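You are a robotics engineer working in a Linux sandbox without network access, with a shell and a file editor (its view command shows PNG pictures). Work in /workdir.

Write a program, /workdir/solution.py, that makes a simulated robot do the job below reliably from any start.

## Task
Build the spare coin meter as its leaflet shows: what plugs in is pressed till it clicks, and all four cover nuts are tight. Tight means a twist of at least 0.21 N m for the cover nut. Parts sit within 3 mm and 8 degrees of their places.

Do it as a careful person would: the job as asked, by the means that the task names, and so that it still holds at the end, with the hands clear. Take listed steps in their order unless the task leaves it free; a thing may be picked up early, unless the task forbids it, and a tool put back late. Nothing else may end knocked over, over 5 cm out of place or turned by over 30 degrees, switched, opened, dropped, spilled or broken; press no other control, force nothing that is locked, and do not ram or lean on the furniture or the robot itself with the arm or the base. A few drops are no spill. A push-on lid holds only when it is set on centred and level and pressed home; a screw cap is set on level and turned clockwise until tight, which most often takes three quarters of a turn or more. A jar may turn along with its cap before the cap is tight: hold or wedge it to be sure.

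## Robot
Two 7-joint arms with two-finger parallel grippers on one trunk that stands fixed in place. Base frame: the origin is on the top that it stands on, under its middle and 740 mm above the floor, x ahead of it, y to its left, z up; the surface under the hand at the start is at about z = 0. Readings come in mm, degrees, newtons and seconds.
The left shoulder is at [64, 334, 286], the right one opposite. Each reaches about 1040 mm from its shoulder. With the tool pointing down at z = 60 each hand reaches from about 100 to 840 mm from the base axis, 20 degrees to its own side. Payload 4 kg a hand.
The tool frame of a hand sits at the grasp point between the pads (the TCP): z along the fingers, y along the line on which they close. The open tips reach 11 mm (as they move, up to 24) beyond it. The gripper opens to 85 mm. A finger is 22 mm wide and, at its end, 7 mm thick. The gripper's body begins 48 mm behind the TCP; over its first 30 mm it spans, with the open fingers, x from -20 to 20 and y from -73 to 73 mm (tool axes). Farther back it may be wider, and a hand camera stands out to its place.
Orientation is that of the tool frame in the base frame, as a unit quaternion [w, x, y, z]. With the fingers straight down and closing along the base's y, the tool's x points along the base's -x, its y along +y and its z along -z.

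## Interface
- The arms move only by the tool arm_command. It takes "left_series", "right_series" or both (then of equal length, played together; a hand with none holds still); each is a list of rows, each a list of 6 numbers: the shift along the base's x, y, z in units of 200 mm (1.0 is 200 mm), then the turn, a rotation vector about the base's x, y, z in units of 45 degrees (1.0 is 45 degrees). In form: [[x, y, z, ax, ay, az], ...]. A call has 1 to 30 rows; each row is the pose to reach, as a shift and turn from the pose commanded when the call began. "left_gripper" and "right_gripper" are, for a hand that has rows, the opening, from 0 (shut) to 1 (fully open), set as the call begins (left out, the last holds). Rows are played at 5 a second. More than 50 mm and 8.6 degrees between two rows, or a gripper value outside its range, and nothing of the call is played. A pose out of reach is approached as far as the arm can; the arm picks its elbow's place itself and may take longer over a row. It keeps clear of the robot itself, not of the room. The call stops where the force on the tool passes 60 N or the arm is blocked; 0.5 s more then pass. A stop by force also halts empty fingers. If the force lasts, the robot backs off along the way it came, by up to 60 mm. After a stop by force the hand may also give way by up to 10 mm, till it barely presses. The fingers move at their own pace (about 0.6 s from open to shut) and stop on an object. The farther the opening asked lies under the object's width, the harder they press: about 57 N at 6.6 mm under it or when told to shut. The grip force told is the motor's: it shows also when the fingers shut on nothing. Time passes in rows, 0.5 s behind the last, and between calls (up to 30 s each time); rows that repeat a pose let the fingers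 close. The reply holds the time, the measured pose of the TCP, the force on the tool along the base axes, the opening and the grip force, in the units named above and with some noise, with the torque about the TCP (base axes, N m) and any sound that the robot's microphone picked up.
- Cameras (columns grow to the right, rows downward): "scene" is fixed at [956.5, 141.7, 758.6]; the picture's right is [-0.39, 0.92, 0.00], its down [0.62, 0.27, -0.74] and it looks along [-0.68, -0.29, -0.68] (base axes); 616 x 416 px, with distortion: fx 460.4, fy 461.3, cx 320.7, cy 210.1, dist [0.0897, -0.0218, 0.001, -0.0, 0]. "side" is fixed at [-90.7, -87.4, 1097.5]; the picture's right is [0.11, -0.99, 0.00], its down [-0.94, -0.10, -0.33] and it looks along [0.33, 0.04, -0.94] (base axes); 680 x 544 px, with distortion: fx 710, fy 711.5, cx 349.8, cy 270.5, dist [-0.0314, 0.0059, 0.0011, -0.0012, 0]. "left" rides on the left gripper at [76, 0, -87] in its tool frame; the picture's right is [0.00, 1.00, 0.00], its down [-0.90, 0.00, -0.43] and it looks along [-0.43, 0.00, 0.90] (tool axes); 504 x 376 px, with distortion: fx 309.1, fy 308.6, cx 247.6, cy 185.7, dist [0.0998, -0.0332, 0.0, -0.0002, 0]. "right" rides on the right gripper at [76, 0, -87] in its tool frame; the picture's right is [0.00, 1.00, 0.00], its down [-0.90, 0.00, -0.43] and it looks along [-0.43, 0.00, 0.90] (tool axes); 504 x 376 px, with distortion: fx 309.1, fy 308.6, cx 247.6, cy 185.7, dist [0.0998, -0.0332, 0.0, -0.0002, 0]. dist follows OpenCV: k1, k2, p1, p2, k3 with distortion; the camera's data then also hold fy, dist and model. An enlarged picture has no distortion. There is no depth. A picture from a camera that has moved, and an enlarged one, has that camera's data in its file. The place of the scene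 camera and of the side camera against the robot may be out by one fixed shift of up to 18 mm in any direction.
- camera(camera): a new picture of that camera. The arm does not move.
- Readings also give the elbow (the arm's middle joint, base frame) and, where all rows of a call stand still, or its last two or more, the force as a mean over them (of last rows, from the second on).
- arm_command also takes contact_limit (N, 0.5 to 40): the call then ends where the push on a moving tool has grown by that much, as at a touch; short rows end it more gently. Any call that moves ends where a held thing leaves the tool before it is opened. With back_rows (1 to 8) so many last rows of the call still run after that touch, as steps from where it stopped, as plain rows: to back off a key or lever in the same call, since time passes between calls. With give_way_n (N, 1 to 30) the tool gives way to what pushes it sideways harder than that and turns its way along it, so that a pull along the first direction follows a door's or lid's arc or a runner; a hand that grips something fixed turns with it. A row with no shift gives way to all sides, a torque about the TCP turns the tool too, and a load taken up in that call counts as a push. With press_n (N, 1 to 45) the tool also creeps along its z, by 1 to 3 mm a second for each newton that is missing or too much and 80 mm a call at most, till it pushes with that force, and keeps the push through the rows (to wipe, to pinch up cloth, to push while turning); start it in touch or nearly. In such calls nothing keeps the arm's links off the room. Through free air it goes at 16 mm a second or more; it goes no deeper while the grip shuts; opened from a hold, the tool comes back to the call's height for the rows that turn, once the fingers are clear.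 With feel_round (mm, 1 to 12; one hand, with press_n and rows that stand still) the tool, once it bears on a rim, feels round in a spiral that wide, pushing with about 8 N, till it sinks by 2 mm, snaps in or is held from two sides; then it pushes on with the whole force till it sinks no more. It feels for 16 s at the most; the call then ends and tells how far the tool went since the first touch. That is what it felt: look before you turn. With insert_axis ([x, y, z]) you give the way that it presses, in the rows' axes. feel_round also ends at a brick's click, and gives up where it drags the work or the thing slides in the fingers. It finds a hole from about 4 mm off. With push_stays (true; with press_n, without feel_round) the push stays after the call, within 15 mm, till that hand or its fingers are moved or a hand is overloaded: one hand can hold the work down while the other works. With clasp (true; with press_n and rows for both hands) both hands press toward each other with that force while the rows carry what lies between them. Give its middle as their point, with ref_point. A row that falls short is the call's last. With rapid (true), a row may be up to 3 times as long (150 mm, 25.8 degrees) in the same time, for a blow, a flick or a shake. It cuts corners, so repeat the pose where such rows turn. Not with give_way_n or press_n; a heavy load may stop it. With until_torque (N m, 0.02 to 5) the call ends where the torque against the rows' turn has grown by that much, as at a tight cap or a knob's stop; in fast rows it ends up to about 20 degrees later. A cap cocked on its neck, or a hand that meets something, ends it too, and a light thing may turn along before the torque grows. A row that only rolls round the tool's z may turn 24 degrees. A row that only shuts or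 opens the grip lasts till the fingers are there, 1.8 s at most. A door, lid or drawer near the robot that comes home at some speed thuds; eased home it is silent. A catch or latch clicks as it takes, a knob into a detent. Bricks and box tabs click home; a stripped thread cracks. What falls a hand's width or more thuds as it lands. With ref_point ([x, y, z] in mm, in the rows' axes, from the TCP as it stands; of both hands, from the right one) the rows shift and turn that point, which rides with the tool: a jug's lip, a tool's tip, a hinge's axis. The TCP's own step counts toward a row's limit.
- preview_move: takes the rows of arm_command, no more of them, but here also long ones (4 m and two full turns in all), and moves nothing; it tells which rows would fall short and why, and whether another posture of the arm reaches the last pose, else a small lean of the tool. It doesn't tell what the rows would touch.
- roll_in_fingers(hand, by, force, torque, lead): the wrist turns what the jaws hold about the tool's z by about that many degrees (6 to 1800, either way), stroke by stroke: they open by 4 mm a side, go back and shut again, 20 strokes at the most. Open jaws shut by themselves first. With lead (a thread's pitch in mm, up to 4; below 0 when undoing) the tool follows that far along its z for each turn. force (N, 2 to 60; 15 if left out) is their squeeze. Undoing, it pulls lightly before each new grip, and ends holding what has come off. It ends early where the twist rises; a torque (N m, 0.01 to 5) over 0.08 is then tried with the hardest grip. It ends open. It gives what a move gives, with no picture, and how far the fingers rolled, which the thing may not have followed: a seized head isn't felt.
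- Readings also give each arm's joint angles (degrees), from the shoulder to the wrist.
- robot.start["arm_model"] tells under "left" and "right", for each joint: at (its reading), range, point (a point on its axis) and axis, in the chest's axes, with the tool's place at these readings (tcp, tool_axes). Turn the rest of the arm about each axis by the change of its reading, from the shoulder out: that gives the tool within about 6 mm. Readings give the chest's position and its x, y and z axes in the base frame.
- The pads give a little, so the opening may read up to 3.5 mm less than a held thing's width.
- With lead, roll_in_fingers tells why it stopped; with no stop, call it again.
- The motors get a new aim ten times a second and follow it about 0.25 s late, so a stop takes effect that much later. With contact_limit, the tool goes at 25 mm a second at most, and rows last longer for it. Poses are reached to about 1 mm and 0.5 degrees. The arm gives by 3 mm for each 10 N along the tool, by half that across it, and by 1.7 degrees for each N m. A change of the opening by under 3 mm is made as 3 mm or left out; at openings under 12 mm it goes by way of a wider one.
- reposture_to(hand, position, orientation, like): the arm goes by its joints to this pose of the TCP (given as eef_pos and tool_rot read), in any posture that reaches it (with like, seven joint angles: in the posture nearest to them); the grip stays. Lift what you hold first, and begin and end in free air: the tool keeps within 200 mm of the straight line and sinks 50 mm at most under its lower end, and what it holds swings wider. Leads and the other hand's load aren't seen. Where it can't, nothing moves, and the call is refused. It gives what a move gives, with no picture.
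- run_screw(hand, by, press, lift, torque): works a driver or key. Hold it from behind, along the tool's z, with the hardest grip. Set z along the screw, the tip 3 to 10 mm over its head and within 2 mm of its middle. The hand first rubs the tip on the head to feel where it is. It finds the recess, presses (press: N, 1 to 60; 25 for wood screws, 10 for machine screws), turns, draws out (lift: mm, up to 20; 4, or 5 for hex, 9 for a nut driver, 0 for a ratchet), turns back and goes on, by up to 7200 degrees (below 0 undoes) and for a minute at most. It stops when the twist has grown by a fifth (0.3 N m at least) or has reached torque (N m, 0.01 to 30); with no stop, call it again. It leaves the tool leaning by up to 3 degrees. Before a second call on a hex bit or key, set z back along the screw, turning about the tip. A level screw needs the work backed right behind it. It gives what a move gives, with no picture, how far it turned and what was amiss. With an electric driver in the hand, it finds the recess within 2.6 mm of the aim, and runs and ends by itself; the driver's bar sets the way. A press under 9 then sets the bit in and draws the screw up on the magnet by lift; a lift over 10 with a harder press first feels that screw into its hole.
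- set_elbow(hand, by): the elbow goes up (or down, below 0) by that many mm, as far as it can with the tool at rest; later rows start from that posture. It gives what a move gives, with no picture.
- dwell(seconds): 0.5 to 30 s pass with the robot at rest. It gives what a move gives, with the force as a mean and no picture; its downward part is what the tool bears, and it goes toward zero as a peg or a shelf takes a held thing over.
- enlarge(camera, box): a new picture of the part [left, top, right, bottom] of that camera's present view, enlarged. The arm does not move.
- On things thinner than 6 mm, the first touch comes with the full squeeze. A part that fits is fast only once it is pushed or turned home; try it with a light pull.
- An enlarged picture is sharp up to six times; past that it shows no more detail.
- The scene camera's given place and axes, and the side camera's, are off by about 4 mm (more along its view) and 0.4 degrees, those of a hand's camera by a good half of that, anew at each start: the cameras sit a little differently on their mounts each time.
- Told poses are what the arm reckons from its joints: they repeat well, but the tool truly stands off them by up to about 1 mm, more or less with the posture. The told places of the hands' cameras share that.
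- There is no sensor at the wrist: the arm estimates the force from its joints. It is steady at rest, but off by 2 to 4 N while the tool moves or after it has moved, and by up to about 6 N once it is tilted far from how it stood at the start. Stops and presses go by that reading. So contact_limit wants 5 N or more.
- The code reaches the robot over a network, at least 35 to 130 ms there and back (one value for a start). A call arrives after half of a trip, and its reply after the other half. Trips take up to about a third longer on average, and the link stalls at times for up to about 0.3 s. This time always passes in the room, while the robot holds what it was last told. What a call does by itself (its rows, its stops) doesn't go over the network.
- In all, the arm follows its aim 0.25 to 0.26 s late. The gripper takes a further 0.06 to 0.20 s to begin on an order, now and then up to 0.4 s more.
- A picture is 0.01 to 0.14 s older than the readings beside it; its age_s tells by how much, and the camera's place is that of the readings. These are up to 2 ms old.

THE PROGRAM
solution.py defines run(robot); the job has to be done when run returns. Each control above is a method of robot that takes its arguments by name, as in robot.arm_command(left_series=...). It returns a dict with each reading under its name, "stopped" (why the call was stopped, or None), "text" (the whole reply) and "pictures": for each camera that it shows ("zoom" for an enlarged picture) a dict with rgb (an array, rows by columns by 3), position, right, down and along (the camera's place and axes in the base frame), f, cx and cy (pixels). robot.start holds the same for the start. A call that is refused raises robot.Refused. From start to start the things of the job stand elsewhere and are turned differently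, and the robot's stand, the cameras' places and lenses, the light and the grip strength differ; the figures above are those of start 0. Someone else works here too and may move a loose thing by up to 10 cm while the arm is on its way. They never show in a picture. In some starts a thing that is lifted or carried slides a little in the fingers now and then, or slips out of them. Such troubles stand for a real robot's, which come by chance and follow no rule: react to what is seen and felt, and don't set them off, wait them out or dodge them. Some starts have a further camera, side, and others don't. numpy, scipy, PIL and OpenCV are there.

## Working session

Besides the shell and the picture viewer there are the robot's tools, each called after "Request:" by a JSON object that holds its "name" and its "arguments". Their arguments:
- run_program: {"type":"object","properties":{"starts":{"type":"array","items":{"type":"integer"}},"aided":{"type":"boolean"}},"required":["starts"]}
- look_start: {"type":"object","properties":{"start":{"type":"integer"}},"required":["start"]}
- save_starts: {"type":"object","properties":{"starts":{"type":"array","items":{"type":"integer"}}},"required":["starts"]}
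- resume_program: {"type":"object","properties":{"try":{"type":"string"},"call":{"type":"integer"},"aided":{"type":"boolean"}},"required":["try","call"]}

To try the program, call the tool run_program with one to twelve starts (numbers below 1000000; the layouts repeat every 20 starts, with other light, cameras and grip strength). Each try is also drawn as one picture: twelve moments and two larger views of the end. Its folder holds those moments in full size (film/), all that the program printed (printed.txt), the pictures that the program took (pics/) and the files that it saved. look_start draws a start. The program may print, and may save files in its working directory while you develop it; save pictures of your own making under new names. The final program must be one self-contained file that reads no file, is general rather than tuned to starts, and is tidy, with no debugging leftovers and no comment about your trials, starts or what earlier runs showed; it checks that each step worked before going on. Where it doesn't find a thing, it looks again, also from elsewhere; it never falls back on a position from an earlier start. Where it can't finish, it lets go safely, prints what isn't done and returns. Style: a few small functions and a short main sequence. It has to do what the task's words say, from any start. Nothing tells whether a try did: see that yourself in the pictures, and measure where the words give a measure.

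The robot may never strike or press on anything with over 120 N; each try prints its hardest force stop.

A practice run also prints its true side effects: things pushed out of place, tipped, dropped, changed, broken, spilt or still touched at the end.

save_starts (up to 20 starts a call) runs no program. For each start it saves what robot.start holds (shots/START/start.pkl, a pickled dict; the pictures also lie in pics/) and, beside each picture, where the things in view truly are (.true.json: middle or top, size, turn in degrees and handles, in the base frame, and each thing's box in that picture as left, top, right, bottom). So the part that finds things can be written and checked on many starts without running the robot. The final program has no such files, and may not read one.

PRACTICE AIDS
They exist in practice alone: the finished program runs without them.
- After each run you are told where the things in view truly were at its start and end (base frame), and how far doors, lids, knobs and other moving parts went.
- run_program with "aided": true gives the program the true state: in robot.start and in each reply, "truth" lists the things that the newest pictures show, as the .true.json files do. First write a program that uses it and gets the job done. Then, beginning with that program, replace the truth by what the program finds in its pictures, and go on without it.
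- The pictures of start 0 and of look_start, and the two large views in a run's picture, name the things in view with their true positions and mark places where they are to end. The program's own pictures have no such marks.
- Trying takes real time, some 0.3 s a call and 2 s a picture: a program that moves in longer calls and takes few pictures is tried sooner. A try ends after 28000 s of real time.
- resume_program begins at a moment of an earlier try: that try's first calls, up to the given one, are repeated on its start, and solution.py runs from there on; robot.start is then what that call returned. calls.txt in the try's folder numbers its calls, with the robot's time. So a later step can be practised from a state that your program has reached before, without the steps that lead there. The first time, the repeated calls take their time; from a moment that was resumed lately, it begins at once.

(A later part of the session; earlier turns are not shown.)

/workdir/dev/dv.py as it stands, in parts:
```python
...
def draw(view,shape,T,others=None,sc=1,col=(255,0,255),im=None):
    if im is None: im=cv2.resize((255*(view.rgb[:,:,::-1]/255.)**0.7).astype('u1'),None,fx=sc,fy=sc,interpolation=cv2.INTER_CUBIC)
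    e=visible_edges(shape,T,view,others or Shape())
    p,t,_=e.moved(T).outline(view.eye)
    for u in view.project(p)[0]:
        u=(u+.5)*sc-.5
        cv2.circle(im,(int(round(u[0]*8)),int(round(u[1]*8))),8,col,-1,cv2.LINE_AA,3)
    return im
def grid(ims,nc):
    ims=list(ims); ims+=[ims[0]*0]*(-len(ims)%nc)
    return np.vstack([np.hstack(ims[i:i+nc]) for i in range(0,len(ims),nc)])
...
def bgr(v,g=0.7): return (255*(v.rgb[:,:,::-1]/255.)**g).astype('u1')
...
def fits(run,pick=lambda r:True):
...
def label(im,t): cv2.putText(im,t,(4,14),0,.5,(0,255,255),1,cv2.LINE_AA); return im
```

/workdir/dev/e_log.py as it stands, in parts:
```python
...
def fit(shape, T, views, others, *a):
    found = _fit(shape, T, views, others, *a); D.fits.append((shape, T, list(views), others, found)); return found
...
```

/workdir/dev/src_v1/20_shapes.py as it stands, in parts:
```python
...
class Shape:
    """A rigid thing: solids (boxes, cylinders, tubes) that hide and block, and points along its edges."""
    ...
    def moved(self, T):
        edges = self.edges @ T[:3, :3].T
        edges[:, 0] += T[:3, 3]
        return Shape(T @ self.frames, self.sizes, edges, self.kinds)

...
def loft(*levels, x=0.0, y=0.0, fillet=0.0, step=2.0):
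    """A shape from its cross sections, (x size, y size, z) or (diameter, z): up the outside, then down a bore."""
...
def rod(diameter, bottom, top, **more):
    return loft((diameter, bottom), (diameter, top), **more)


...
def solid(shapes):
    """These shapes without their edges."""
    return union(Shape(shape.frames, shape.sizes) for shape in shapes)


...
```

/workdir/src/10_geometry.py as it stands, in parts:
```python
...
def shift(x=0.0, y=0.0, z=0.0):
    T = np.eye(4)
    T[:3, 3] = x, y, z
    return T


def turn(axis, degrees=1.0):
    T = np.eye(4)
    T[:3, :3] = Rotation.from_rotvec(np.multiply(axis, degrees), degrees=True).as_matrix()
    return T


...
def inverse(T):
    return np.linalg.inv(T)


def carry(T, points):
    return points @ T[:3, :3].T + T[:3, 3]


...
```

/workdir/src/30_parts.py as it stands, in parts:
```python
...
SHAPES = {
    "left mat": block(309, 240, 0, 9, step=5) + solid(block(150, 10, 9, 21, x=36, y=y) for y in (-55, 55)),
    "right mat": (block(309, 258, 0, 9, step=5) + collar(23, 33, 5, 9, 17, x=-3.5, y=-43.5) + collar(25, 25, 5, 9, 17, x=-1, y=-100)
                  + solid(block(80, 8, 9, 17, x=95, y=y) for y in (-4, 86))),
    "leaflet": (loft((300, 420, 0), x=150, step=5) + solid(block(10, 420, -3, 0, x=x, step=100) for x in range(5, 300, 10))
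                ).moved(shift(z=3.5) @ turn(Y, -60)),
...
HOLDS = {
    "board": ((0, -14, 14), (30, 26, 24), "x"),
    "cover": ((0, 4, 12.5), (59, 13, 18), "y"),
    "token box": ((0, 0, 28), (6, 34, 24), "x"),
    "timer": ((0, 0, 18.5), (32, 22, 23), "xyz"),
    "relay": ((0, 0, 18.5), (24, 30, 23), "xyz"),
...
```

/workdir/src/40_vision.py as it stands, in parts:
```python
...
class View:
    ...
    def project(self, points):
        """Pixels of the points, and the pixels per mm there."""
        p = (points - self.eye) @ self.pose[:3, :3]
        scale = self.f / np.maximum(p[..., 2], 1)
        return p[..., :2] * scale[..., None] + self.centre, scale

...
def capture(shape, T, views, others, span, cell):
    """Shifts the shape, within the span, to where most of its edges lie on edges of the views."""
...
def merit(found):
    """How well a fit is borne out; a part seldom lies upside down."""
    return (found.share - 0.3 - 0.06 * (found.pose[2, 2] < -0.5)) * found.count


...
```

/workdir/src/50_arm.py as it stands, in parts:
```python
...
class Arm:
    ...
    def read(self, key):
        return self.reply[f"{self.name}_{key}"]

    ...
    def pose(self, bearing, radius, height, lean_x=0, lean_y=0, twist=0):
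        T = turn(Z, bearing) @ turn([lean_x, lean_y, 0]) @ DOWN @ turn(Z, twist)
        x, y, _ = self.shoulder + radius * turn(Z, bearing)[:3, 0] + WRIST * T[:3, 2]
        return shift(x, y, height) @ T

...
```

```bash
cd /workdir && cat dev/dv.py dev/e_log.py dev/e_opt.py dev/sf.py dev/q7.py mk.sh dev/lg.sh; ls runs | tail -20
```

```text
import sys,glob,pickle,time
for f in sorted(glob.glob('/workdir/src/*.py')):
    exec(compile(open(f).read(),f,'exec'))
np.set_printoptions(precision=2,suppress=True,linewidth=160)
def draw(view,shape,T,others=None,sc=1,col=(255,0,255),im=None):
    if im is None: im=cv2.resize((255*(view.rgb[:,:,::-1]/255.)**0.7).astype('u1'),None,fx=sc,fy=sc,interpolation=cv2.INTER_CUBIC)
    e=visible_edges(shape,T,view,others or Shape())
    p,t,_=e.moved(T).outline(view.eye)
    for u in view.project(p)[0]:
        u=(u+.5)*sc-.5
        cv2.circle(im,(int(round(u[0]*8)),int(round(u[1]*8))),8,col,-1,cv2.LINE_AA,3)
    return im
def grid(ims,nc):
    ims=list(ims); ims+=[ims[0]*0]*(-len(ims)%nc)
    return np.vstack([np.hstack(ims[i:i+nc]) for i in range(0,len(ims),nc)])
def rect(view,T,z,xr,yr,s,g=10):
    U,V=np.meshgrid(np.arange(xr[0],xr[1],1/s),np.arange(yr[1],yr[0],-1/s))
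    px=view.project(carry(T,np.stack([U,V,U*0+z],-1)))[0].astype('f4')
    im=cv2.remap(view.rgb,px,None,cv2.INTER_CUBIC)
    im=(255*(im/255.)**0.7).astype('u1')[:,:,::-1].copy()
    ov=im.copy()
    for u in range(int(np.ceil(xr[0]/g)*g),int(xr[1]),g): cv2.line(ov,(int((u-xr[0])*s),0),(int((u-xr[0])*s),5000),(0,255,255),1)
    for v in range(int(np.ceil(yr[0]/g)*g),int(yr[1]),g): cv2.line(ov,(0,int((yr[1]-v)*s)),(5000,int((yr[1]-v)*s)),(0,255,255),1)
    im=cv2.addWeighted(im,.75,ov,.25,0)
    for u in range(int(np.ceil(xr[0]/g/2)*g*2),int(xr[1]),2*g): cv2.putText(im,str(u),(int((u-xr[0])*s),12),0,.4,(0,0,255))
    for v in range(int(np.ceil(yr[0]/g/2)*g*2),int(yr[1]),2*g): cv2.putText(im,str(v),(0,int((yr[1]-v)*s)),0,.4,(0,0,255))
    return im
def fixed(p):
    K=np.array([[p['f'],0,p['cx']],[0,p['fy'],p['cy']],[0,0,1]]); K2=K.copy(); K2[1,1]=p['f']
    q=dict(p); q['rgb']=cv2.undistort(p['rgb'],K,p['dist'],None,K2)
    return View(q,np.eye(4),Shape())
NAMES = {'spare meter case': 'case', 'circuit board': 'board', 'meter cover': 'cover', 'timer module': 'timer', 'relay': 'relay', 'meter fuse': 'fuse', 'display module': 'display', 'coin sensor': 'sensor', 'coin chute': 'chute', 'token box': 'token box', 'cover nut': 'nut', 'coin mouthpiece': 'mouthpiece', 'start button cap': 'cap'}
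def mkview(p):
    if 'rgb' not in p: p=dict(p,rgb=cv2.imdecode(p['png'],1))
    told=np.vstack([np.transpose([p[key] for key in ("right", "down", "along", "position")]), (0, 0, 0, 1)])
    w=round(p['width'])
    v=View(p,told@p['mount'],(fingers(w)+palm(w)).moved(p['tool']),told@inverse(CAMERA)); v.hand=p['hand']
    return v
def load(s):
    f=sorted(glob.glob(f'/workdir/runs/*_start{s}/data.pkl'))[-1]
    truth,log=pickle.load(open(f,'rb'))
    D={}; M={**pickle.load(open('/workdir/dev/mounts0.pkl','rb')),**pickle.load(open('/workdir/dev/mounts1.pkl','rb'))}; mounts={h:M[s,h] for h in ('left','right')}
    for k,p in log: D.setdefault(k,[]).append(dict(p,mount=mounts[p['hand']]))
    return truth,D
def bgr(v,g=0.7): return (255*(v.rgb[:,:,::-1]/255.)**g).astype('u1')
STARTS=[60,41,42,43,44,45,46,67,48,49,50,51,52,53,54,55,56,57,58,59]
def unplain(o):
    if 'jpg' in o: return View(dict(o,rgb=cv2.imdecode(o['jpg'],1)),o['pose'],Shape(**o['blind']),o['tool'])
    return Shape(**{k:np.asarray(v,float) for k,v in o.items()})
def fits(run,pick=lambda r:True):
    out=[]
    with open(f'/workdir/runs/{run}/fits.pkl','rb') as f:
        try:
            while 1:
                r=pickle.load(f)
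                if pick(r): out.append(dict(r,run=run,shape=unplain(r['shape']),others=unplain(r['others']),views=[unplain(v) for v in r['views']]))
        except (EOFError,pickle.UnpicklingError): pass
    return out
def label(im,t): cv2.putText(im,t,(4,14),0,.5,(0,255,255),1,cv2.LINE_AA); return im


# ================= development hooks
import pickle, time, traceback, os
np.set_printoptions(precision=1, suppress=True, linewidth=200)
NAMES = {'spare meter case': 'case', 'circuit board': 'board', 'meter cover': 'cover', 'timer module': 'timer', 'relay': 'relay', 'meter fuse': 'fuse', 'display module': 'display', 'coin sensor': 'sensor', 'coin chute': 'chute', 'token box': 'token box', 'cover nut': 'nut', 'coin mouthpiece': 'mouthpiece', 'start button cap': 'cap'}
class D: t = 0; n = 0; calls = 0; fits = []; truth = {}; world = None; t0 = time.time(); first = None; k = 0
def opt(k, d): return globals().get(k, d)
def say(*a): print(f'[{D.t:6.0f} c{D.calls} r{time.time() - D.t0:.0f}]', *a, flush=True)
class Spy:
    def __init__(self, robot): self._r = robot; self.start = robot.start; self.Refused = robot.Refused; self.note(robot.start)
    def complete(self):
        r = self._r
        if 'right_eef_pos' not in self.start: self.start = r.dwell(seconds=0.5)
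        self.start = dict(self.start, pictures={h: (self.start.get('pictures') or {}).get(h) or r.camera(camera=h)['pictures'][h] for h in ('left', 'right')})
        return self
    def note(self, r):
        D.t = r.get('time_s', D.t)
        seen = {}
        for x in r.get('truth') or []:
            if x['name'] in NAMES: seen.setdefault(NAMES[x['name']], []).append(x)
        D.truth.update(seen)
    def __getattr__(self, name):
        f = getattr(self._r, name)
        def g(**k):
            D.calls += 1
            try: r = f(**k)
            except self.Refused as e:
                say('   REFUSED', name, e); raise
            self.note(r)
            if name == 'preview_move' and 'fall short' in r['text']: say('   preview', r['text'][:200], [a.read('joint angles') for a in D.world.arms if a.name + '_series' in k])
            if name in ('arm_command', 'roll_in_fingers', 'reposture_to'):
                h = k.get('hand') or ('left' if 'left_series' in k else 'right')
                extra = [l[:260] for l in r['text'].split('\n') if not l.startswith(('left_', 'right_', 'chest', 'time_s', 'truth')) and l.strip()]
                extra = [l for l in extra if 'joints allow' not in l and 'stops so far' not in l]
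                opts = {a: b for a, b in k.items() if a in ('press_n', 'feel_round', 'by')}
                if extra or opts or name != 'arm_command' or k.get(h + '_gripper') == 0:
                    say('   ', name[:4], h[0], opts or '', np.array(r[h + '_eef_pos']), 'F', r[h + '_contact_force'], 'w', r[h + '_width'], r[h + '_grasp_force'], extra)
            return r
        return g
def terr(kind, T):
    c = carry(T, SHAPES[kind].middle)
    if kind not in D.truth: return ''
    x = min(D.truth[kind], key=lambda x: length(c - x['centre']))
    return f"err {c - x['centre']} tilt {angle(T[:3, 2], Z):.0f}/{x['tilt']} yaw {heading(T[:3, 0]):.1f}/{x['yaw']}"
def plain(o):
    if isinstance(o, Shape): return dict(frames=o.frames, sizes=o.sizes, edges=o.edges.astype('f4'), kinds=o.kinds.astype('f4'))
    if isinstance(o, View): return dict(jpg=cv2.imencode('.jpg', o.rgb, [1, 96])[1], f=o.f, cx=o.centre[0], cy=o.centre[1], pose=o.pose, tool=o.tool, blind=plain(o.blind))
def dump(tag, pose=None, **more):
    if not D.fits: return ''
    shape, T, views, others, found = D.fits[-1] if pose is None else min(D.fits, key=lambda f: np.abs(f[4].pose - pose).sum() - 1e-3 * f[4].share)
    D.k += 1
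    with open('fits.pkl', 'ab') as f:
        pickle.dump(dict(k=D.k, tag=tag, t=D.t, shape=plain(shape), T=T, views=[plain(v) for v in views], others=plain(others), pose=found.pose, share=found.share, count=found.count, **more), f)
    D.fits = []
    return f'#{D.k} share {found.share:.2f} n {found.count} v{len(views)}'
_fit = fit
def fit(shape, T, views, others, *a):
    found = _fit(shape, T, views, others, *a); D.fits.append((shape, T, list(views), others, found)); return found
def change(A, B): return f'{(B - A)[:3, 3]} {rotation_vector(B @ inverse(A))}'
def hook(owner, name):
    def deco(w):
        f = getattr(owner, name) if owner else globals()[name]
        def g(*a, **k): return w(f, *a, **k)
        setattr(owner, name, g) if owner else globals().__setitem__(name, g)
    return deco
@hook(Arm, 'calibrate')
def _(f, arm):
    f(arm); say('calibrate', arm.name, arm.mount[:3, 3], dump('calib'))
@hook(World, 'find_large')
def _(f, w, thing, views):
    D.fits = []; f(w, thing, views); say('large', thing.kind, thing.middle, terr(thing.kind, thing.pose), dump('large ' + thing.kind, thing.pose))
@hook(World, 'identify')
def _(f, w, parts, place, least):
    D.fits = []; r = f(w, parts, place, least)
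    if r: t = next(p for p in parts if p.found); say('identify', t.kind, t.middle, f'tilt {angle(t.pose[:3, 2], Z):.0f}', terr(t.kind, t.pose), dump('identify ' + t.kind, t.pose, foot=place))
    else: say('identify NOTHING', [p.kind for p in parts], place, dump('nothing', max(D.fits, key=lambda f: f[4].share)[4].pose, foot=place) if D.fits else 'no views')
    return r
@hook(World, 'examine')
def _(f, w, thing, arm):
    D.fits = []; T = thing.pose
    try: f(w, thing, arm)
    finally: say('examine', thing.kind, arm.name, change(T, thing.pose), terr(thing.kind, thing.pose), dump('examine ' + thing.kind, thing.pose, before=T))
@hook(None, 'confirm')
def _(f, w, arm, part):
    D.fits = []
    try: return f(w, arm, part)
    finally: say('confirm', part.kind, change(part.pose, D.fits[-1][4].pose) if D.fits else '', dump('confirm ' + part.kind, before=part.pose))
@hook(None, 'check_hold')
def _(f, arm):
    D.fits = []; G = arm.grip
    try: return f(arm)
    finally:
        M = inverse(arm.grip) @ G
        say('hold', change(np.eye(4), M), [round(float(x[4].share), 2) for x in D.fits], terr(arm.held.kind, arm.tool @ inverse(arm.grip)), dump('hold ' + arm.held.kind, M, before=np.eye(4)))
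@hook(None, 'sight')
def _(f, w, arm, step, views):
    D.fits = []; T = w.meter.pose
    try: return f(w, arm, step, views)
    finally: say('sight', change(T @ shift(*step.seat), w.meter.pose @ shift(*step.seat)), dump('sight ' + step.kind, before=T))
@hook(None, 'pick')
def _(f, w, part, plan):
    T = plan.pose @ plan.grip
    say('PICK', part.kind, plan.arm.name, T[:3, 3], f'direct {plan.direct} lean {angle(T[:3, 2], -Z):.0f} cost {plan.cost:.1f} width {plan.width} opening {plan.opening:.0f} strain {plan.arm.strain(T):.1f}')
    return f(w, part, plan)
@hook(None, 'press')
def _(f, arm, step, goal, feel):
    if step.kind in opt('WEAK', ()): step = step._replace(push=12)
    r = f(arm, step, goal, feel); say('PRESS', step.kind, f'feel {feel} proud {r:.1f}', change(goal, arm.tool @ inverse(arm.grip)), arm.heard); return r
@hook(None, 'push_home')
def _(f, arm, part):
    r = f(arm, part); say('PUSH_HOME', part.kind, r); return r
@hook(None, 'tighten')
def _(f, arm, proud):
    if opt('QUICK', 0):
        arm.held = None; arm.take(arm.robot.roll_in_fingers(hand=arm.name, by=QUICK, torque=NUT_TORQUE, lead=NUT_PITCH)); say('keys', [k for k in arm.reply if not k.startswith(('left', 'right'))]); return True
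    r = f(arm, proud); say('TIGHTEN', r); return r
@hook(Arm, 'move')
def _(f, arm, poses, width=None, **o):
    if arm.held and len(poses) > 2:
        for d in opt('DROP', []):
            if d[0] == arm.held.kind and d[1] >= 0:
                d[1] -= 1
                if d[1] < 0:
                    k = max(1, int(len(poses) * min(1, d[2]))); f(arm, poses[:k]); poses = poses[k - 1:]; say('INJECTED DROP', arm.held.kind, arm.held.middle)
                    for g in (1, 0): arm.robot.arm_command(**{arm.name + '_series': [[0] * 6] * 3, arm.name + '_gripper': g})
                break
    return f(arm, poses, width, **o)
@hook(Arm, 'settle')
def _(f, arm, T, tries=4):
    f(arm, T, tries)
    if tries > 1 or mismatch(arm.tool, T)[0] > 3: say('    settled', change(T, arm.tool), arm.read('joint angles'))
@hook(Arm, 'let_go')
def _(f, arm, opening):
    p = arm.held; T = arm.tool; f(arm, opening); say('LET GO', f'opening {opening:.0f} lean {angle(T[:3, 2], -Z):.0f}', (p.kind, p.middle) if p else '')
def freeze(w):
    th = lambda t: (t.kind, t.pose, t.found, t.seen_by and t.seen_by.name, plain(t.shape) if t.kind == 'case' else None)
    return dict(calls=D.calls, steps=len(w.parts), meter=th(w.meter), bench=list(map(th, w.bench)), parts=list(map(th, w.parts)), arms=[(a.mount, a.offsets, a.out_of_reach) for a in w.arms])
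def thaw(w, s):
    def th(kind, pose, found, by, shape):
        t = Thing(kind, pose); t.found, t.seen_by = found, {a.name: a for a in w.arms}.get(by)
        if shape: t.shape = Shape(**shape)
        return t
    w.meter, w.bench, w.parts = th(*s['meter']), [th(*x) for x in s['bench']], [th(*x) for x in s['parts']]
    for a, x in zip(w.arms, s['arms']):
        a.mount, a.offsets, a.out_of_reach = x; a.room = Relief(ROBOT + w.bench[-1].body, 15, CEILING)
    D.calls = s['calls']
@hook(None, 'handle')
def _(f, w, step):
    with open('states.pkl', 'ab') as fo: pickle.dump(freeze(w), fo)
    say('=====', step.kind, len(STEPS) - len(w.parts))
    if len(STEPS) - len(w.parts) >= opt('STOP', 99) or D.t > opt('LIMIT', 5000): raise KeyboardInterrupt
    r = f(w, step)
    if r and step.kind == 'nut' and opt('QUICK', 0): w.meter.shape.edges[-len(SHAPES['nut'].edges):, 0, 2] += 5
    return r
@hook(World, '__init__')
def _(f, w, robot):
    f(w, robot); D.world = w
    if 'STATE' in globals(): thaw(w, STATE)
    if 'DROPS' in globals():
        g = np.random.default_rng(int(abs(sum(robot.start['left_eef_pos'])) * 10))
        globals()['DROP'] = [[k, 1, round(g.uniform(0.3, 1.2), 2)] for k in g.choice(DROPS[1], DROPS[0], replace=False)]; say('DROP plan', DROP)
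_run = run
def run(robot):
    try: _run(Spy(robot).complete())
    except KeyboardInterrupt: say('stopped early')
    say('END')
QUICK=100; LIMIT=3800; DROPS=(4,['board','timer','relay','display','fuse','sensor','chute','token box','cover','nut','mouthpiece','cap'])
# sf.py RUN k k k ... : overlays (magenta = result, green = before)
exec(open('/workdir/dev/dv.py').read())
ks=[int(k) for k in sys.argv[2:]]; ims=[]
for r in fits(sys.argv[1],lambda r:r['k'] in ks):
    for v in r['views'][-3:]:
        im=draw(v,r['shape'],r['pose'],r['others'])
        if 'before' in r: draw(v,r['shape'],r['before'],r['others'],col=(0,255,0),im=im)
        ims.append(label(cv2.resize(im,(504,376)),f"{r['k']} {r['tag']} {r['share']:.2f}"))
cv2.imwrite('/workdir/dev/m.png',grid(ims,min(3,len(ims))))
exec(open('/workdir/dev/dv.py').read())
ims=[]
for run,ks in (('029_start4',(131,152,158,167)),('029_start7',(84,94))):
  for r in fits(run,lambda r:r['k'] in ks):
    for v in r['views']:
        c=v.project(carry(r['pose'],r['shape'].middle))[0].astype(int); h=75
        a=bgr(v); b=draw(v,r['shape'],r['pose'],r['others'])
        for im in (a,b): ims.append(cv2.resize(cv2.getRectSubPix(im,(2*h,2*h),tuple(map(float,c))),(230,230),interpolation=cv2.INTER_CUBIC))
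        label(ims[-2],str(r['k']))
cv2.imwrite('dev/m.png',grid(ims,6))
#!/bin/bash
cd /workdir
cat src/*.py "$@" > solution.py
#!/bin/bash
# short log of a run
grep -a "stopped:\|^[a-zA-Z]\|REFUSED\|preview\|NOTHING\|PICK\|PRESS\|PUSH\|DROP\|TIGHT\|large\|thud\|END\|early\|${2:-zzz}" /workdir/runs/$1/printed.txt | sed 's/ width.*//; s/ c[0-9]* r[0-9]*\]/]/; s/  */ /g' | cut -c1-${3:-150}
018_start57
018_start58
018_start59
018_start60
018_start67
019_start1
019_start3
020_start1
021_start1
022_start1
023_start1
024_start1
024_start3
025_start0
025_start12
026_start0
027_start0
028_start0
029_start4
029_start7
```

```bash
cd /workdir && cat > dev/q8.py <<'E'
exec(open('/workdir/dev/dv.py').read())
ims=[]
for run,ks in (('029_start4',(131,152,167)),('029_start7',(84,94))):
  for r in fits(run,lambda r:r['k'] in ks):
    print(run,r['k'],r['tag'],r['pose'][:3,3],r['pose'][:3,2],r['share'],r['count'],r['t'])
    for v in r['views']:
        c=v.project(carry(r['pose'],r['shape'].middle))[0].astype(int); h=80
        a=bgr(v)
        ims.append(cv2.resize(cv2.getRectSubPix(a,(2*h,2*h),tuple(map(float,c))),(400,400),interpolation=cv2.INTER_CUBIC))
        label(ims[-1],str(r['k']))
cv2.imwrite('dev/m.png',grid(ims,3)[:1200])
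cv2.imwrite('dev/m2.png',grid(ims,3)[1200:])
E
python3 dev/q8.py
```

```text
029_start4 131 identify nut [361.7  160.73  12.06] [0.   0.55 0.83] 0.47189834071608244 490 2351.7
029_start4 152 identify cap [145.17  20.56  -1.04] [ 0.01 -0.04  1.  ] 0.6486664893152558 176 2660.7
029_start4 167 examine cap [254.47 119.75   7.96] [0.07 0.08 0.99] 0.6285560530541053 157 2902.8
029_start7 84 identify nut [189.47 203.59  11.96] [-0.01  0.01 -1.  ] 0.6145176812125758 407 1182.0
029_start7 94 identify nut [ 388.12 -271.92    4.7 ] [ 0.01 -0.01  1.  ] 0.43840908819322627 532 1376.7
```

View /workdir/dev/m.png

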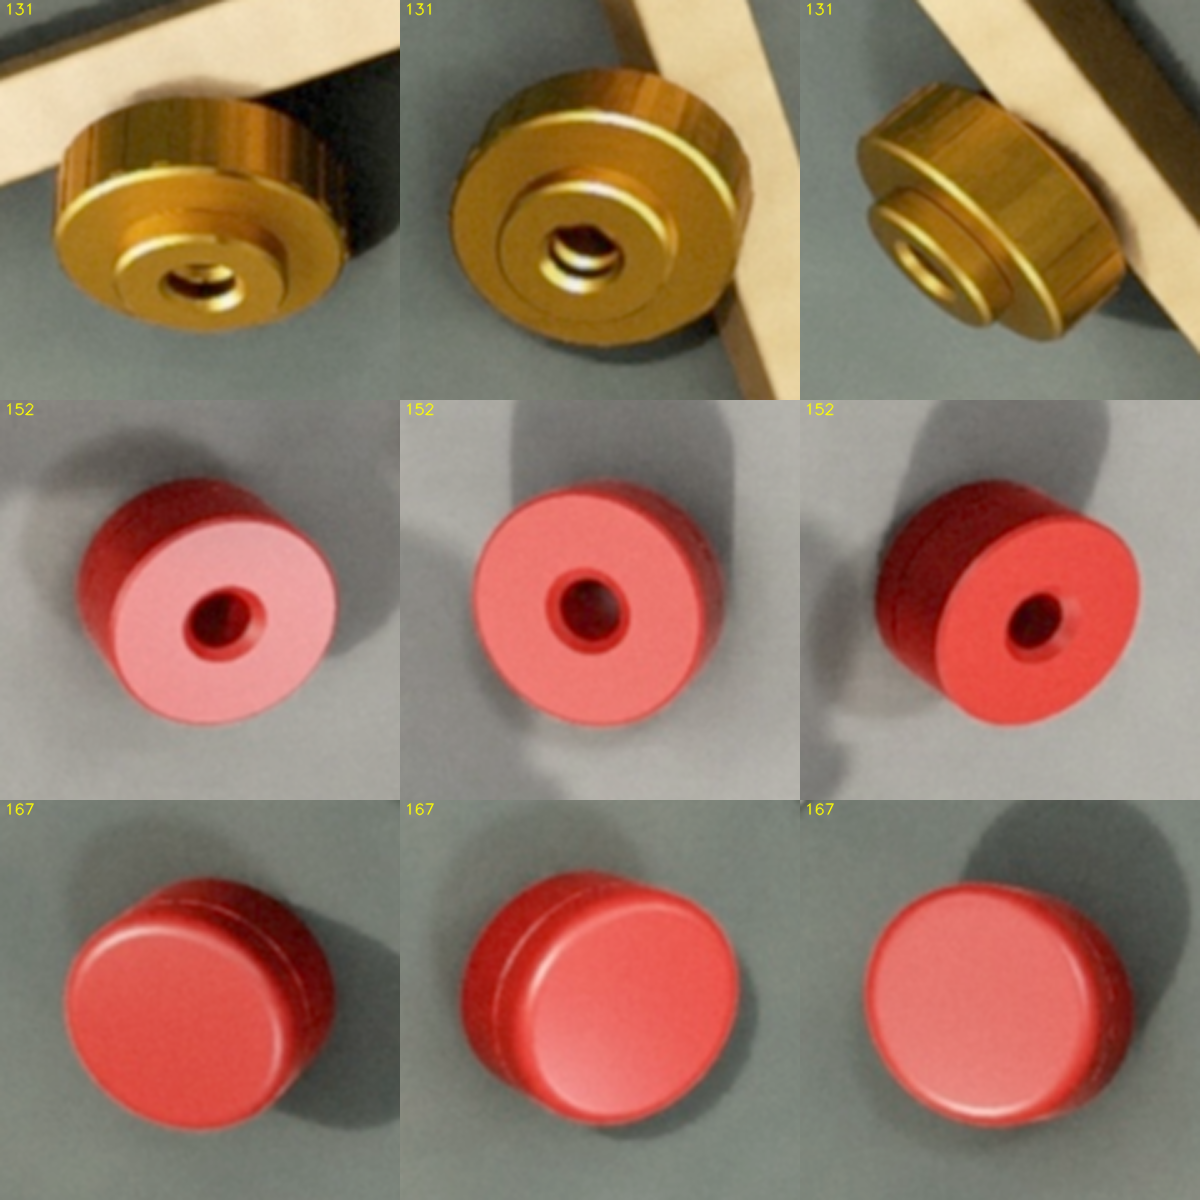

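```bash
cd /workdir && cat > dev/q9.py <<'E'
exec(open('/workdir/dev/dv.py').read())
F=turn(X,180)
def flip(shape,h): return shape.moved(shift(z=h)@F)
M={'nut':[SHAPES['nut'],
   flip(loft((15.7,0),(15.7,4.3),(8.2,4.3),(6.4,3.3)),4.3)+loft((27.7, 4.3), (27.7, 13.2), (27, 14), (8.2, 14), (6.6, 13)),
   flip(loft((15.7,0),(15.7,4.3),(8.2,4.3),(6.4,3.3)),4.3)+loft((27,4.3),(27.7, 5.1), (27.7, 13.2), (27, 14), (8.2, 14), (6.6, 13))],
   'cap':[SHAPES['cap'],
   rod(23.8,0,15.4,fillet=1.8)+flip(loft((8.6,0)),0)+flip(loft((6,0)),0),
   rod(23.8,0,15.4,fillet=1.8)+flip(loft((8.6,0),step=1),0)+flip(loft((6,0),step=.7),0)]}
recs=[r for run in ('029_start4','029_start7','025_start0','025_start12') for r in fits(run,lambda r:r['tag'].split()[0] in('identify','examine') and r['tag'].split()[-1] in M)]
for r in recs:
    kind=r['tag'].split()[-1]; out=[]
    for shape in M[kind]:
        body=shift(*HOLDS[kind][0]); res=[]
        for a in (0,180):
            T=r['pose']@body@turn(X,a)@inverse(body)
            f=max((fit(shape,capture(shape,T@shift(z=dz),r['views'],r['others'],(4,4,4),1),r['views'],r['others'],(2,1.2,.8)) for dz in (0,-4,4)),key=lambda f:f.share)
            res.append(f)
        res.sort(key=lambda f:-f.pose[2,2])
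        out.append(' '.join(f'{f.share:.2f}/{f.count}/{merit(f):.0f}' for f in res))
    print(r['run'][4:],r['k'],kind,f"{r['pose'][2,2]:.1f}",' | '.join(out))
E
python3 dev/q9.py
```

```text
start4 8 cap 1.0 0.60/164/50 0.47/209/24 | 0.60/164/50 0.39/258/7 | 0.60/164/50 0.34/306/-8
start4 9 nut 1.0 0.57/535/142 0.36/412/1 | 0.57/535/142 0.33/483/-16 | 0.53/562/130 0.32/578/-22
start4 10 nut 1.0 0.72/536/224 0.39/405/12 | 0.72/536/224 0.35/484/-5 | 0.68/562/215 0.39/584/18
start4 11 nut 1.0 0.60/517/154 0.41/431/22 | 0.60/517/154 0.36/495/1 | 0.56/565/146 0.37/588/6
start4 12 nut 1.0 0.66/538/192 0.41/406/20 | 0.66/538/192 0.37/475/4 | 0.62/564/183 0.37/581/5
start4 114 nut 1.0 0.63/564/185 0.38/394/9 | 0.63/564/185 0.35/480/-5 | 0.61/572/175 0.37/588/5
start4 120 nut 1.0 0.62/539/171 0.37/403/2 | 0.62/539/171 0.33/476/-13 | 0.57/558/150 0.34/580/-14
start4 129 nut 1.0 0.66/543/196 0.37/407/3 | 0.66/543/196 0.34/479/-11 | 0.63/562/183 0.35/577/-4
start4 131 nut 0.8 0.46/490/79 0.55/397/75 | 0.46/490/79 0.54/455/84 | 0.46/531/85 0.56/536/107
start4 138 nut 1.0 0.67/539/197 0.38/404/9 | 0.67/539/197 0.34/479/-10 | 0.63/559/185 0.36/580/-1
start4 150 cap 1.0 0.73/164/70 0.58/213/46 | 0.73/164/70 0.49/261/33 | 0.73/164/70 0.42/309/17
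start4 152 cap 1.0 0.64/175/60 0.55/224/42 | 0.64/175/60 0.57/272/58 | 0.64/175/60 0.57/319/66
start4 158 cap 0.8 0.62/170/55 0.56/217/43 | 0.62/170/55 0.52/267/42 | 0.62/170/55 0.49/314/40
start4 164 cap 1.0 0.19/72/-8 0.10/129/-33 | 0.19/72/-8 0.14/151/-34 | 0.19/72/-8 0.13/182/-42
start4 165 cap 0.0 0.49/155/30 0.45/170/26 | 0.47/171/29 0.40/200/19 | 0.46/188/29 0.36/231/13
start4 167 cap 1.0 0.65/149/52 0.50/204/29 | 0.65/149/52 0.42/253/14 | 0.65/149/52 0.34/306/-5
start7 9 cap 1.0 0.44/163/23 0.37/211/2 | 0.44/163/23 0.31/259/-14 | 0.44/163/23 0.26/307/-32
start7 10 nut 1.0 0.59/543/158 0.38/406/8 | 0.59/543/158 0.34/481/-11 | 0.56/553/143 0.34/579/-12
start7 11 nut 1.0 0.63/530/177 0.41/413/20 | 0.63/530/177 0.36/474/-1 | 0.59/553/159 0.35/574/-5
start7 12 nut 1.0 0.61/527/161 0.42/415/25 | 0.61/527/161 0.37/486/7 | 0.58/561/158 0.36/581/-1
start7 13 nut 1.0 0.69/536/208 0.43/410/27 | 0.69/536/208 0.37/479/4 | 0.66/561/204 0.40/581/22
start7 84 nut -1.0 0.47/538/93 0.62/406/105 | 0.47/538/93 0.59/480/110 | 0.46/559/90 0.57/578/120
start7 85 nut 1.0 0.58/536/152 0.35/403/-4 | 0.58/536/152 0.32/477/-20 | 0.54/560/137 0.31/583/-30
start7 92 nut -1.0 0.37/540/37 0.50/407/57 | 0.37/540/37 0.49/481/60 | 0.35/562/28 0.46/578/59
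start7 94 nut 1.0 0.44/534/76 0.55/385/72 | 0.44/534/76 0.55/465/89 | 0.42/544/65 0.53/572/95
start7 102 nut 1.0 0.63/566/189 0.39/386/13 | 0.63/566/189 0.36/476/-1 | 0.60/578/171 0.35/585/-3
start7 109 nut 1.0 0.57/564/150 0.33/391/-10 | 0.57/564/150 0.31/470/-23 | 0.54/577/139 0.34/584/-13
start7 122 cap 1.0 0.65/171/60 0.53/219/36 | 0.65/171/60 0.43/260/17 | 0.65/171/60 0.38/314/5
start7 124 cap 1.0 0.50/154/30 0.38/209/4 | 0.50/154/30 0.32/257/-11 | 0.50/154/30 0.27/305/-27
start7 127 cap 1.0 0.59/159/47 0.47/207/23 | 0.59/159/47 0.39/255/7 | 0.59/159/47 0.33/303/-9
start0 8 cap 1.0 0.58/168/48 0.47/217/25 | 0.58/168/48 0.39/265/8 | 0.58/168/48 0.34/313/-6
start0 9 nut 1.0 0.50/532/107 0.34/414/-8 | 0.50/532/107 0.30/489/-31 | 0.49/565/105 0.31/585/-28
start0 10 nut 1.0 0.73/522/223 0.44/432/36 | 0.73/522/223 0.39/499/17 | 0.66/567/203 0.39/588/17
start0 11 nut 1.0 0.65/527/184 0.41/415/22 | 0.65/527/184 0.36/487/2 | 0.59/563/165 0.35/578/-6
start0 12 nut 1.0 0.69/566/219 0.40/384/16 | 0.69/566/219 0.36/473/-2 | 0.65/576/203 0.39/584/18
start0 47 cap 1.0 0.64/154/52 0.50/216/31 | 0.64/154/52 0.42/257/15 | 0.64/154/52 0.36/305/0
start0 48 nut 1.0 0.64/528/182 0.39/419/12 | 0.64/528/182 0.34/489/-11 | 0.61/560/171 0.36/583/-2
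start0 49 nut 1.0 0.61/520/162 0.40/430/17 | 0.61/520/162 0.35/499/-6 | 0.58/564/156 0.34/588/-12
start0 50 nut 1.0 0.73/557/238 0.42/392/24 | 0.73/557/238 0.37/478/5 | 0.68/569/219 0.40/581/23
start0 51 nut 1.0 0.60/531/158 0.38/407/10 | 0.60/531/158 0.34/481/-11 | 0.57/558/150 0.35/578/-6
start0 112 nut 1.0 0.74/539/236 0.39/408/12 | 0.74/539/236 0.36/480/-1 | 0.69/564/220 0.37/577/5
start0 119 nut 1.0 0.68/531/200 0.43/407/28 | 0.68/531/200 0.38/483/9 | 0.62/562/179 0.37/583/6
start0 127 nut 1.0 0.70/543/218 0.41/405/19 | 0.70/543/218 0.37/481/4 | 0.65/563/199 0.38/575/11
start0 134 nut 1.0 0.62/564/178 0.42/393/23 | 0.62/564/178 0.36/475/-2 | 0.59/575/169 0.37/587/7
start0 148 cap 1.0 0.69/169/65 0.55/217/41 | 0.69/169/65 0.46/265/28 | 0.69/169/65 0.40/313/12
start0 150 cap 1.0 0.71/137/56 0.54/186/34 | 0.71/137/56 0.44/235/19 | 0.71/137/56 0.37/283/3
start12 8 cap 1.0 0.58/151/43 0.48/204/24 | 0.58/151/43 0.40/252/11 | 0.58/151/43 0.34/301/-5
start12 9 nut 1.0 0.72/525/222 0.43/420/28 | 0.72/525/222 0.37/490/6 | 0.65/562/197 0.36/584/3
start12 10 nut 1.0 0.72/528/222 0.42/417/26 | 0.72/528/222 0.37/489/4 | 0.66/565/202 0.37/584/5
start12 12 nut 1.0 0.76/533/243 0.42/419/25 | 0.76/533/243 0.37/487/5 | 0.68/565/215 0.38/585/9
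start12 13 nut 0.5 0.76/523/242 0.47/415/47 | 0.76/523/242 0.43/481/34 | 0.69/565/221 0.42/577/33
start12 107 nut 1.0 0.75/534/241 0.45/413/36 | 0.75/534/241 0.39/488/17 | 0.69/560/216 0.38/583/14
start12 113 nut 1.0 0.63/540/181 0.35/403/-5 | 0.63/540/181 0.32/476/-18 | 0.60/562/170 0.35/577/-7
start12 122 nut 1.0 0.77/540/252 0.45/406/35 | 0.77/540/252 0.39/482/17 | 0.70/557/224 0.39/579/18
start12 129 nut 1.0 0.72/541/227 0.44/408/32 | 0.72/541/227 0.38/483/12 | 0.67/564/206 0.37/581/7
start12 154 cap 1.0 0.79/162/80 0.63/210/56 | 0.79/162/80 0.52/258/41 | 0.79/162/80 0.44/306/25
```

```bash
cd /workdir && cat > dev/q10.py <<'E'
exec(open('/workdir/dev/dv.py').read())
F=turn(X,180)
def flip(shape,h): return shape.moved(shift(z=h)@F)
def cap(d1,d2,dz,fb,h=15.4,ft=1.8):
    b=rod(23.8,0,h,fillet=ft); b.kinds[(b.edges[:,0,2]<0.01)&(b.kinds[:,1]==0),0]=fb
    s=Shape(edges=b.edges,kinds=b.kinds)+flip(loft((d1,0)),0)+flip(loft((d2,-dz)),0)
    return s+solid([loft((23.2,0),(23.2,h),(d1,h),(d1,0))])
recs=fits('029_start4',lambda r:r['k'] in (152,158))
body=shift(*HOLDS['cap'][0])
def ev(shape):
    return [fit(shape,capture(shape,r['pose']@body@F@inverse(body),r['views'],r['others'],(4,4,4),1),r['views'],r['others'],(2,1.2,.8)) for r in recs]
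for a in [(8.6,6,1.2,1.8),(8.6,6,1.2,.4),(9.2,6,1.2,.4),(8,6,1.2,.4),(8.6,5.5,1.2,.4),(8.6,6.5,1.2,.4),(8.6,6,1.6,.4),(8.6,6,1.2,.8),(8.6,6,1.2,.8,16),(8.6,6,1.2,.4,16)]:
    print(a,[f'{f.share:.2f}/{f.count}/{merit(f):.0f}' for f in ev(cap(*a))])
ims=[]
s=cap(8.6,6,1.2,.4)
for r,f in zip(recs,ev(s)):
    print(f.pose[:3,3],f.pose[:3,2])
    for v in r['views']:
        c=v.project(carry(f.pose,s.middle))[0]*3; h=200
        ims.append(cv2.getRectSubPix(draw(v,s,f.pose,r['others'],sc=3,col=(255,255,0)),(2*h,2*h),tuple(map(float,c))))
cv2.imwrite('dev/m.png',grid(ims,3))
E
python3 dev/q10.py
```

```text
(8.6, 6, 1.2, 1.8) ['0.70/218/74', '0.59/202/46']
(8.6, 6, 1.2, 0.4) ['0.71/291/101', '0.58/275/60']
(9.2, 6, 1.2, 0.4) ['0.69/291/95', '0.56/276/56']
(8, 6, 1.2, 0.4) ['0.66/284/87', '0.58/274/59']
(8.6, 5.5, 1.2, 0.4) ['0.65/291/85', '0.56/276/54']
(8.6, 6.5, 1.2, 0.4) ['0.73/278/102', '0.60/274/67']
(8.6, 6, 1.6, 0.4) ['0.69/278/92', '0.58/272/60']
(8.6, 6, 1.2, 0.8) ['0.72/291/104', '0.58/276/59']
(8.6, 6, 1.2, 0.8, 16) ['0.68/291/92', '0.56/276/55']
(8.6, 6, 1.2, 0.4, 16) ['0.66/291/87', '0.57/275/57']
[145.26  20.25  13.82] [-0.01  0.01 -1.  ]
[253.39 -26.18  70.9 ] [-0.3   0.5  -0.81]
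```

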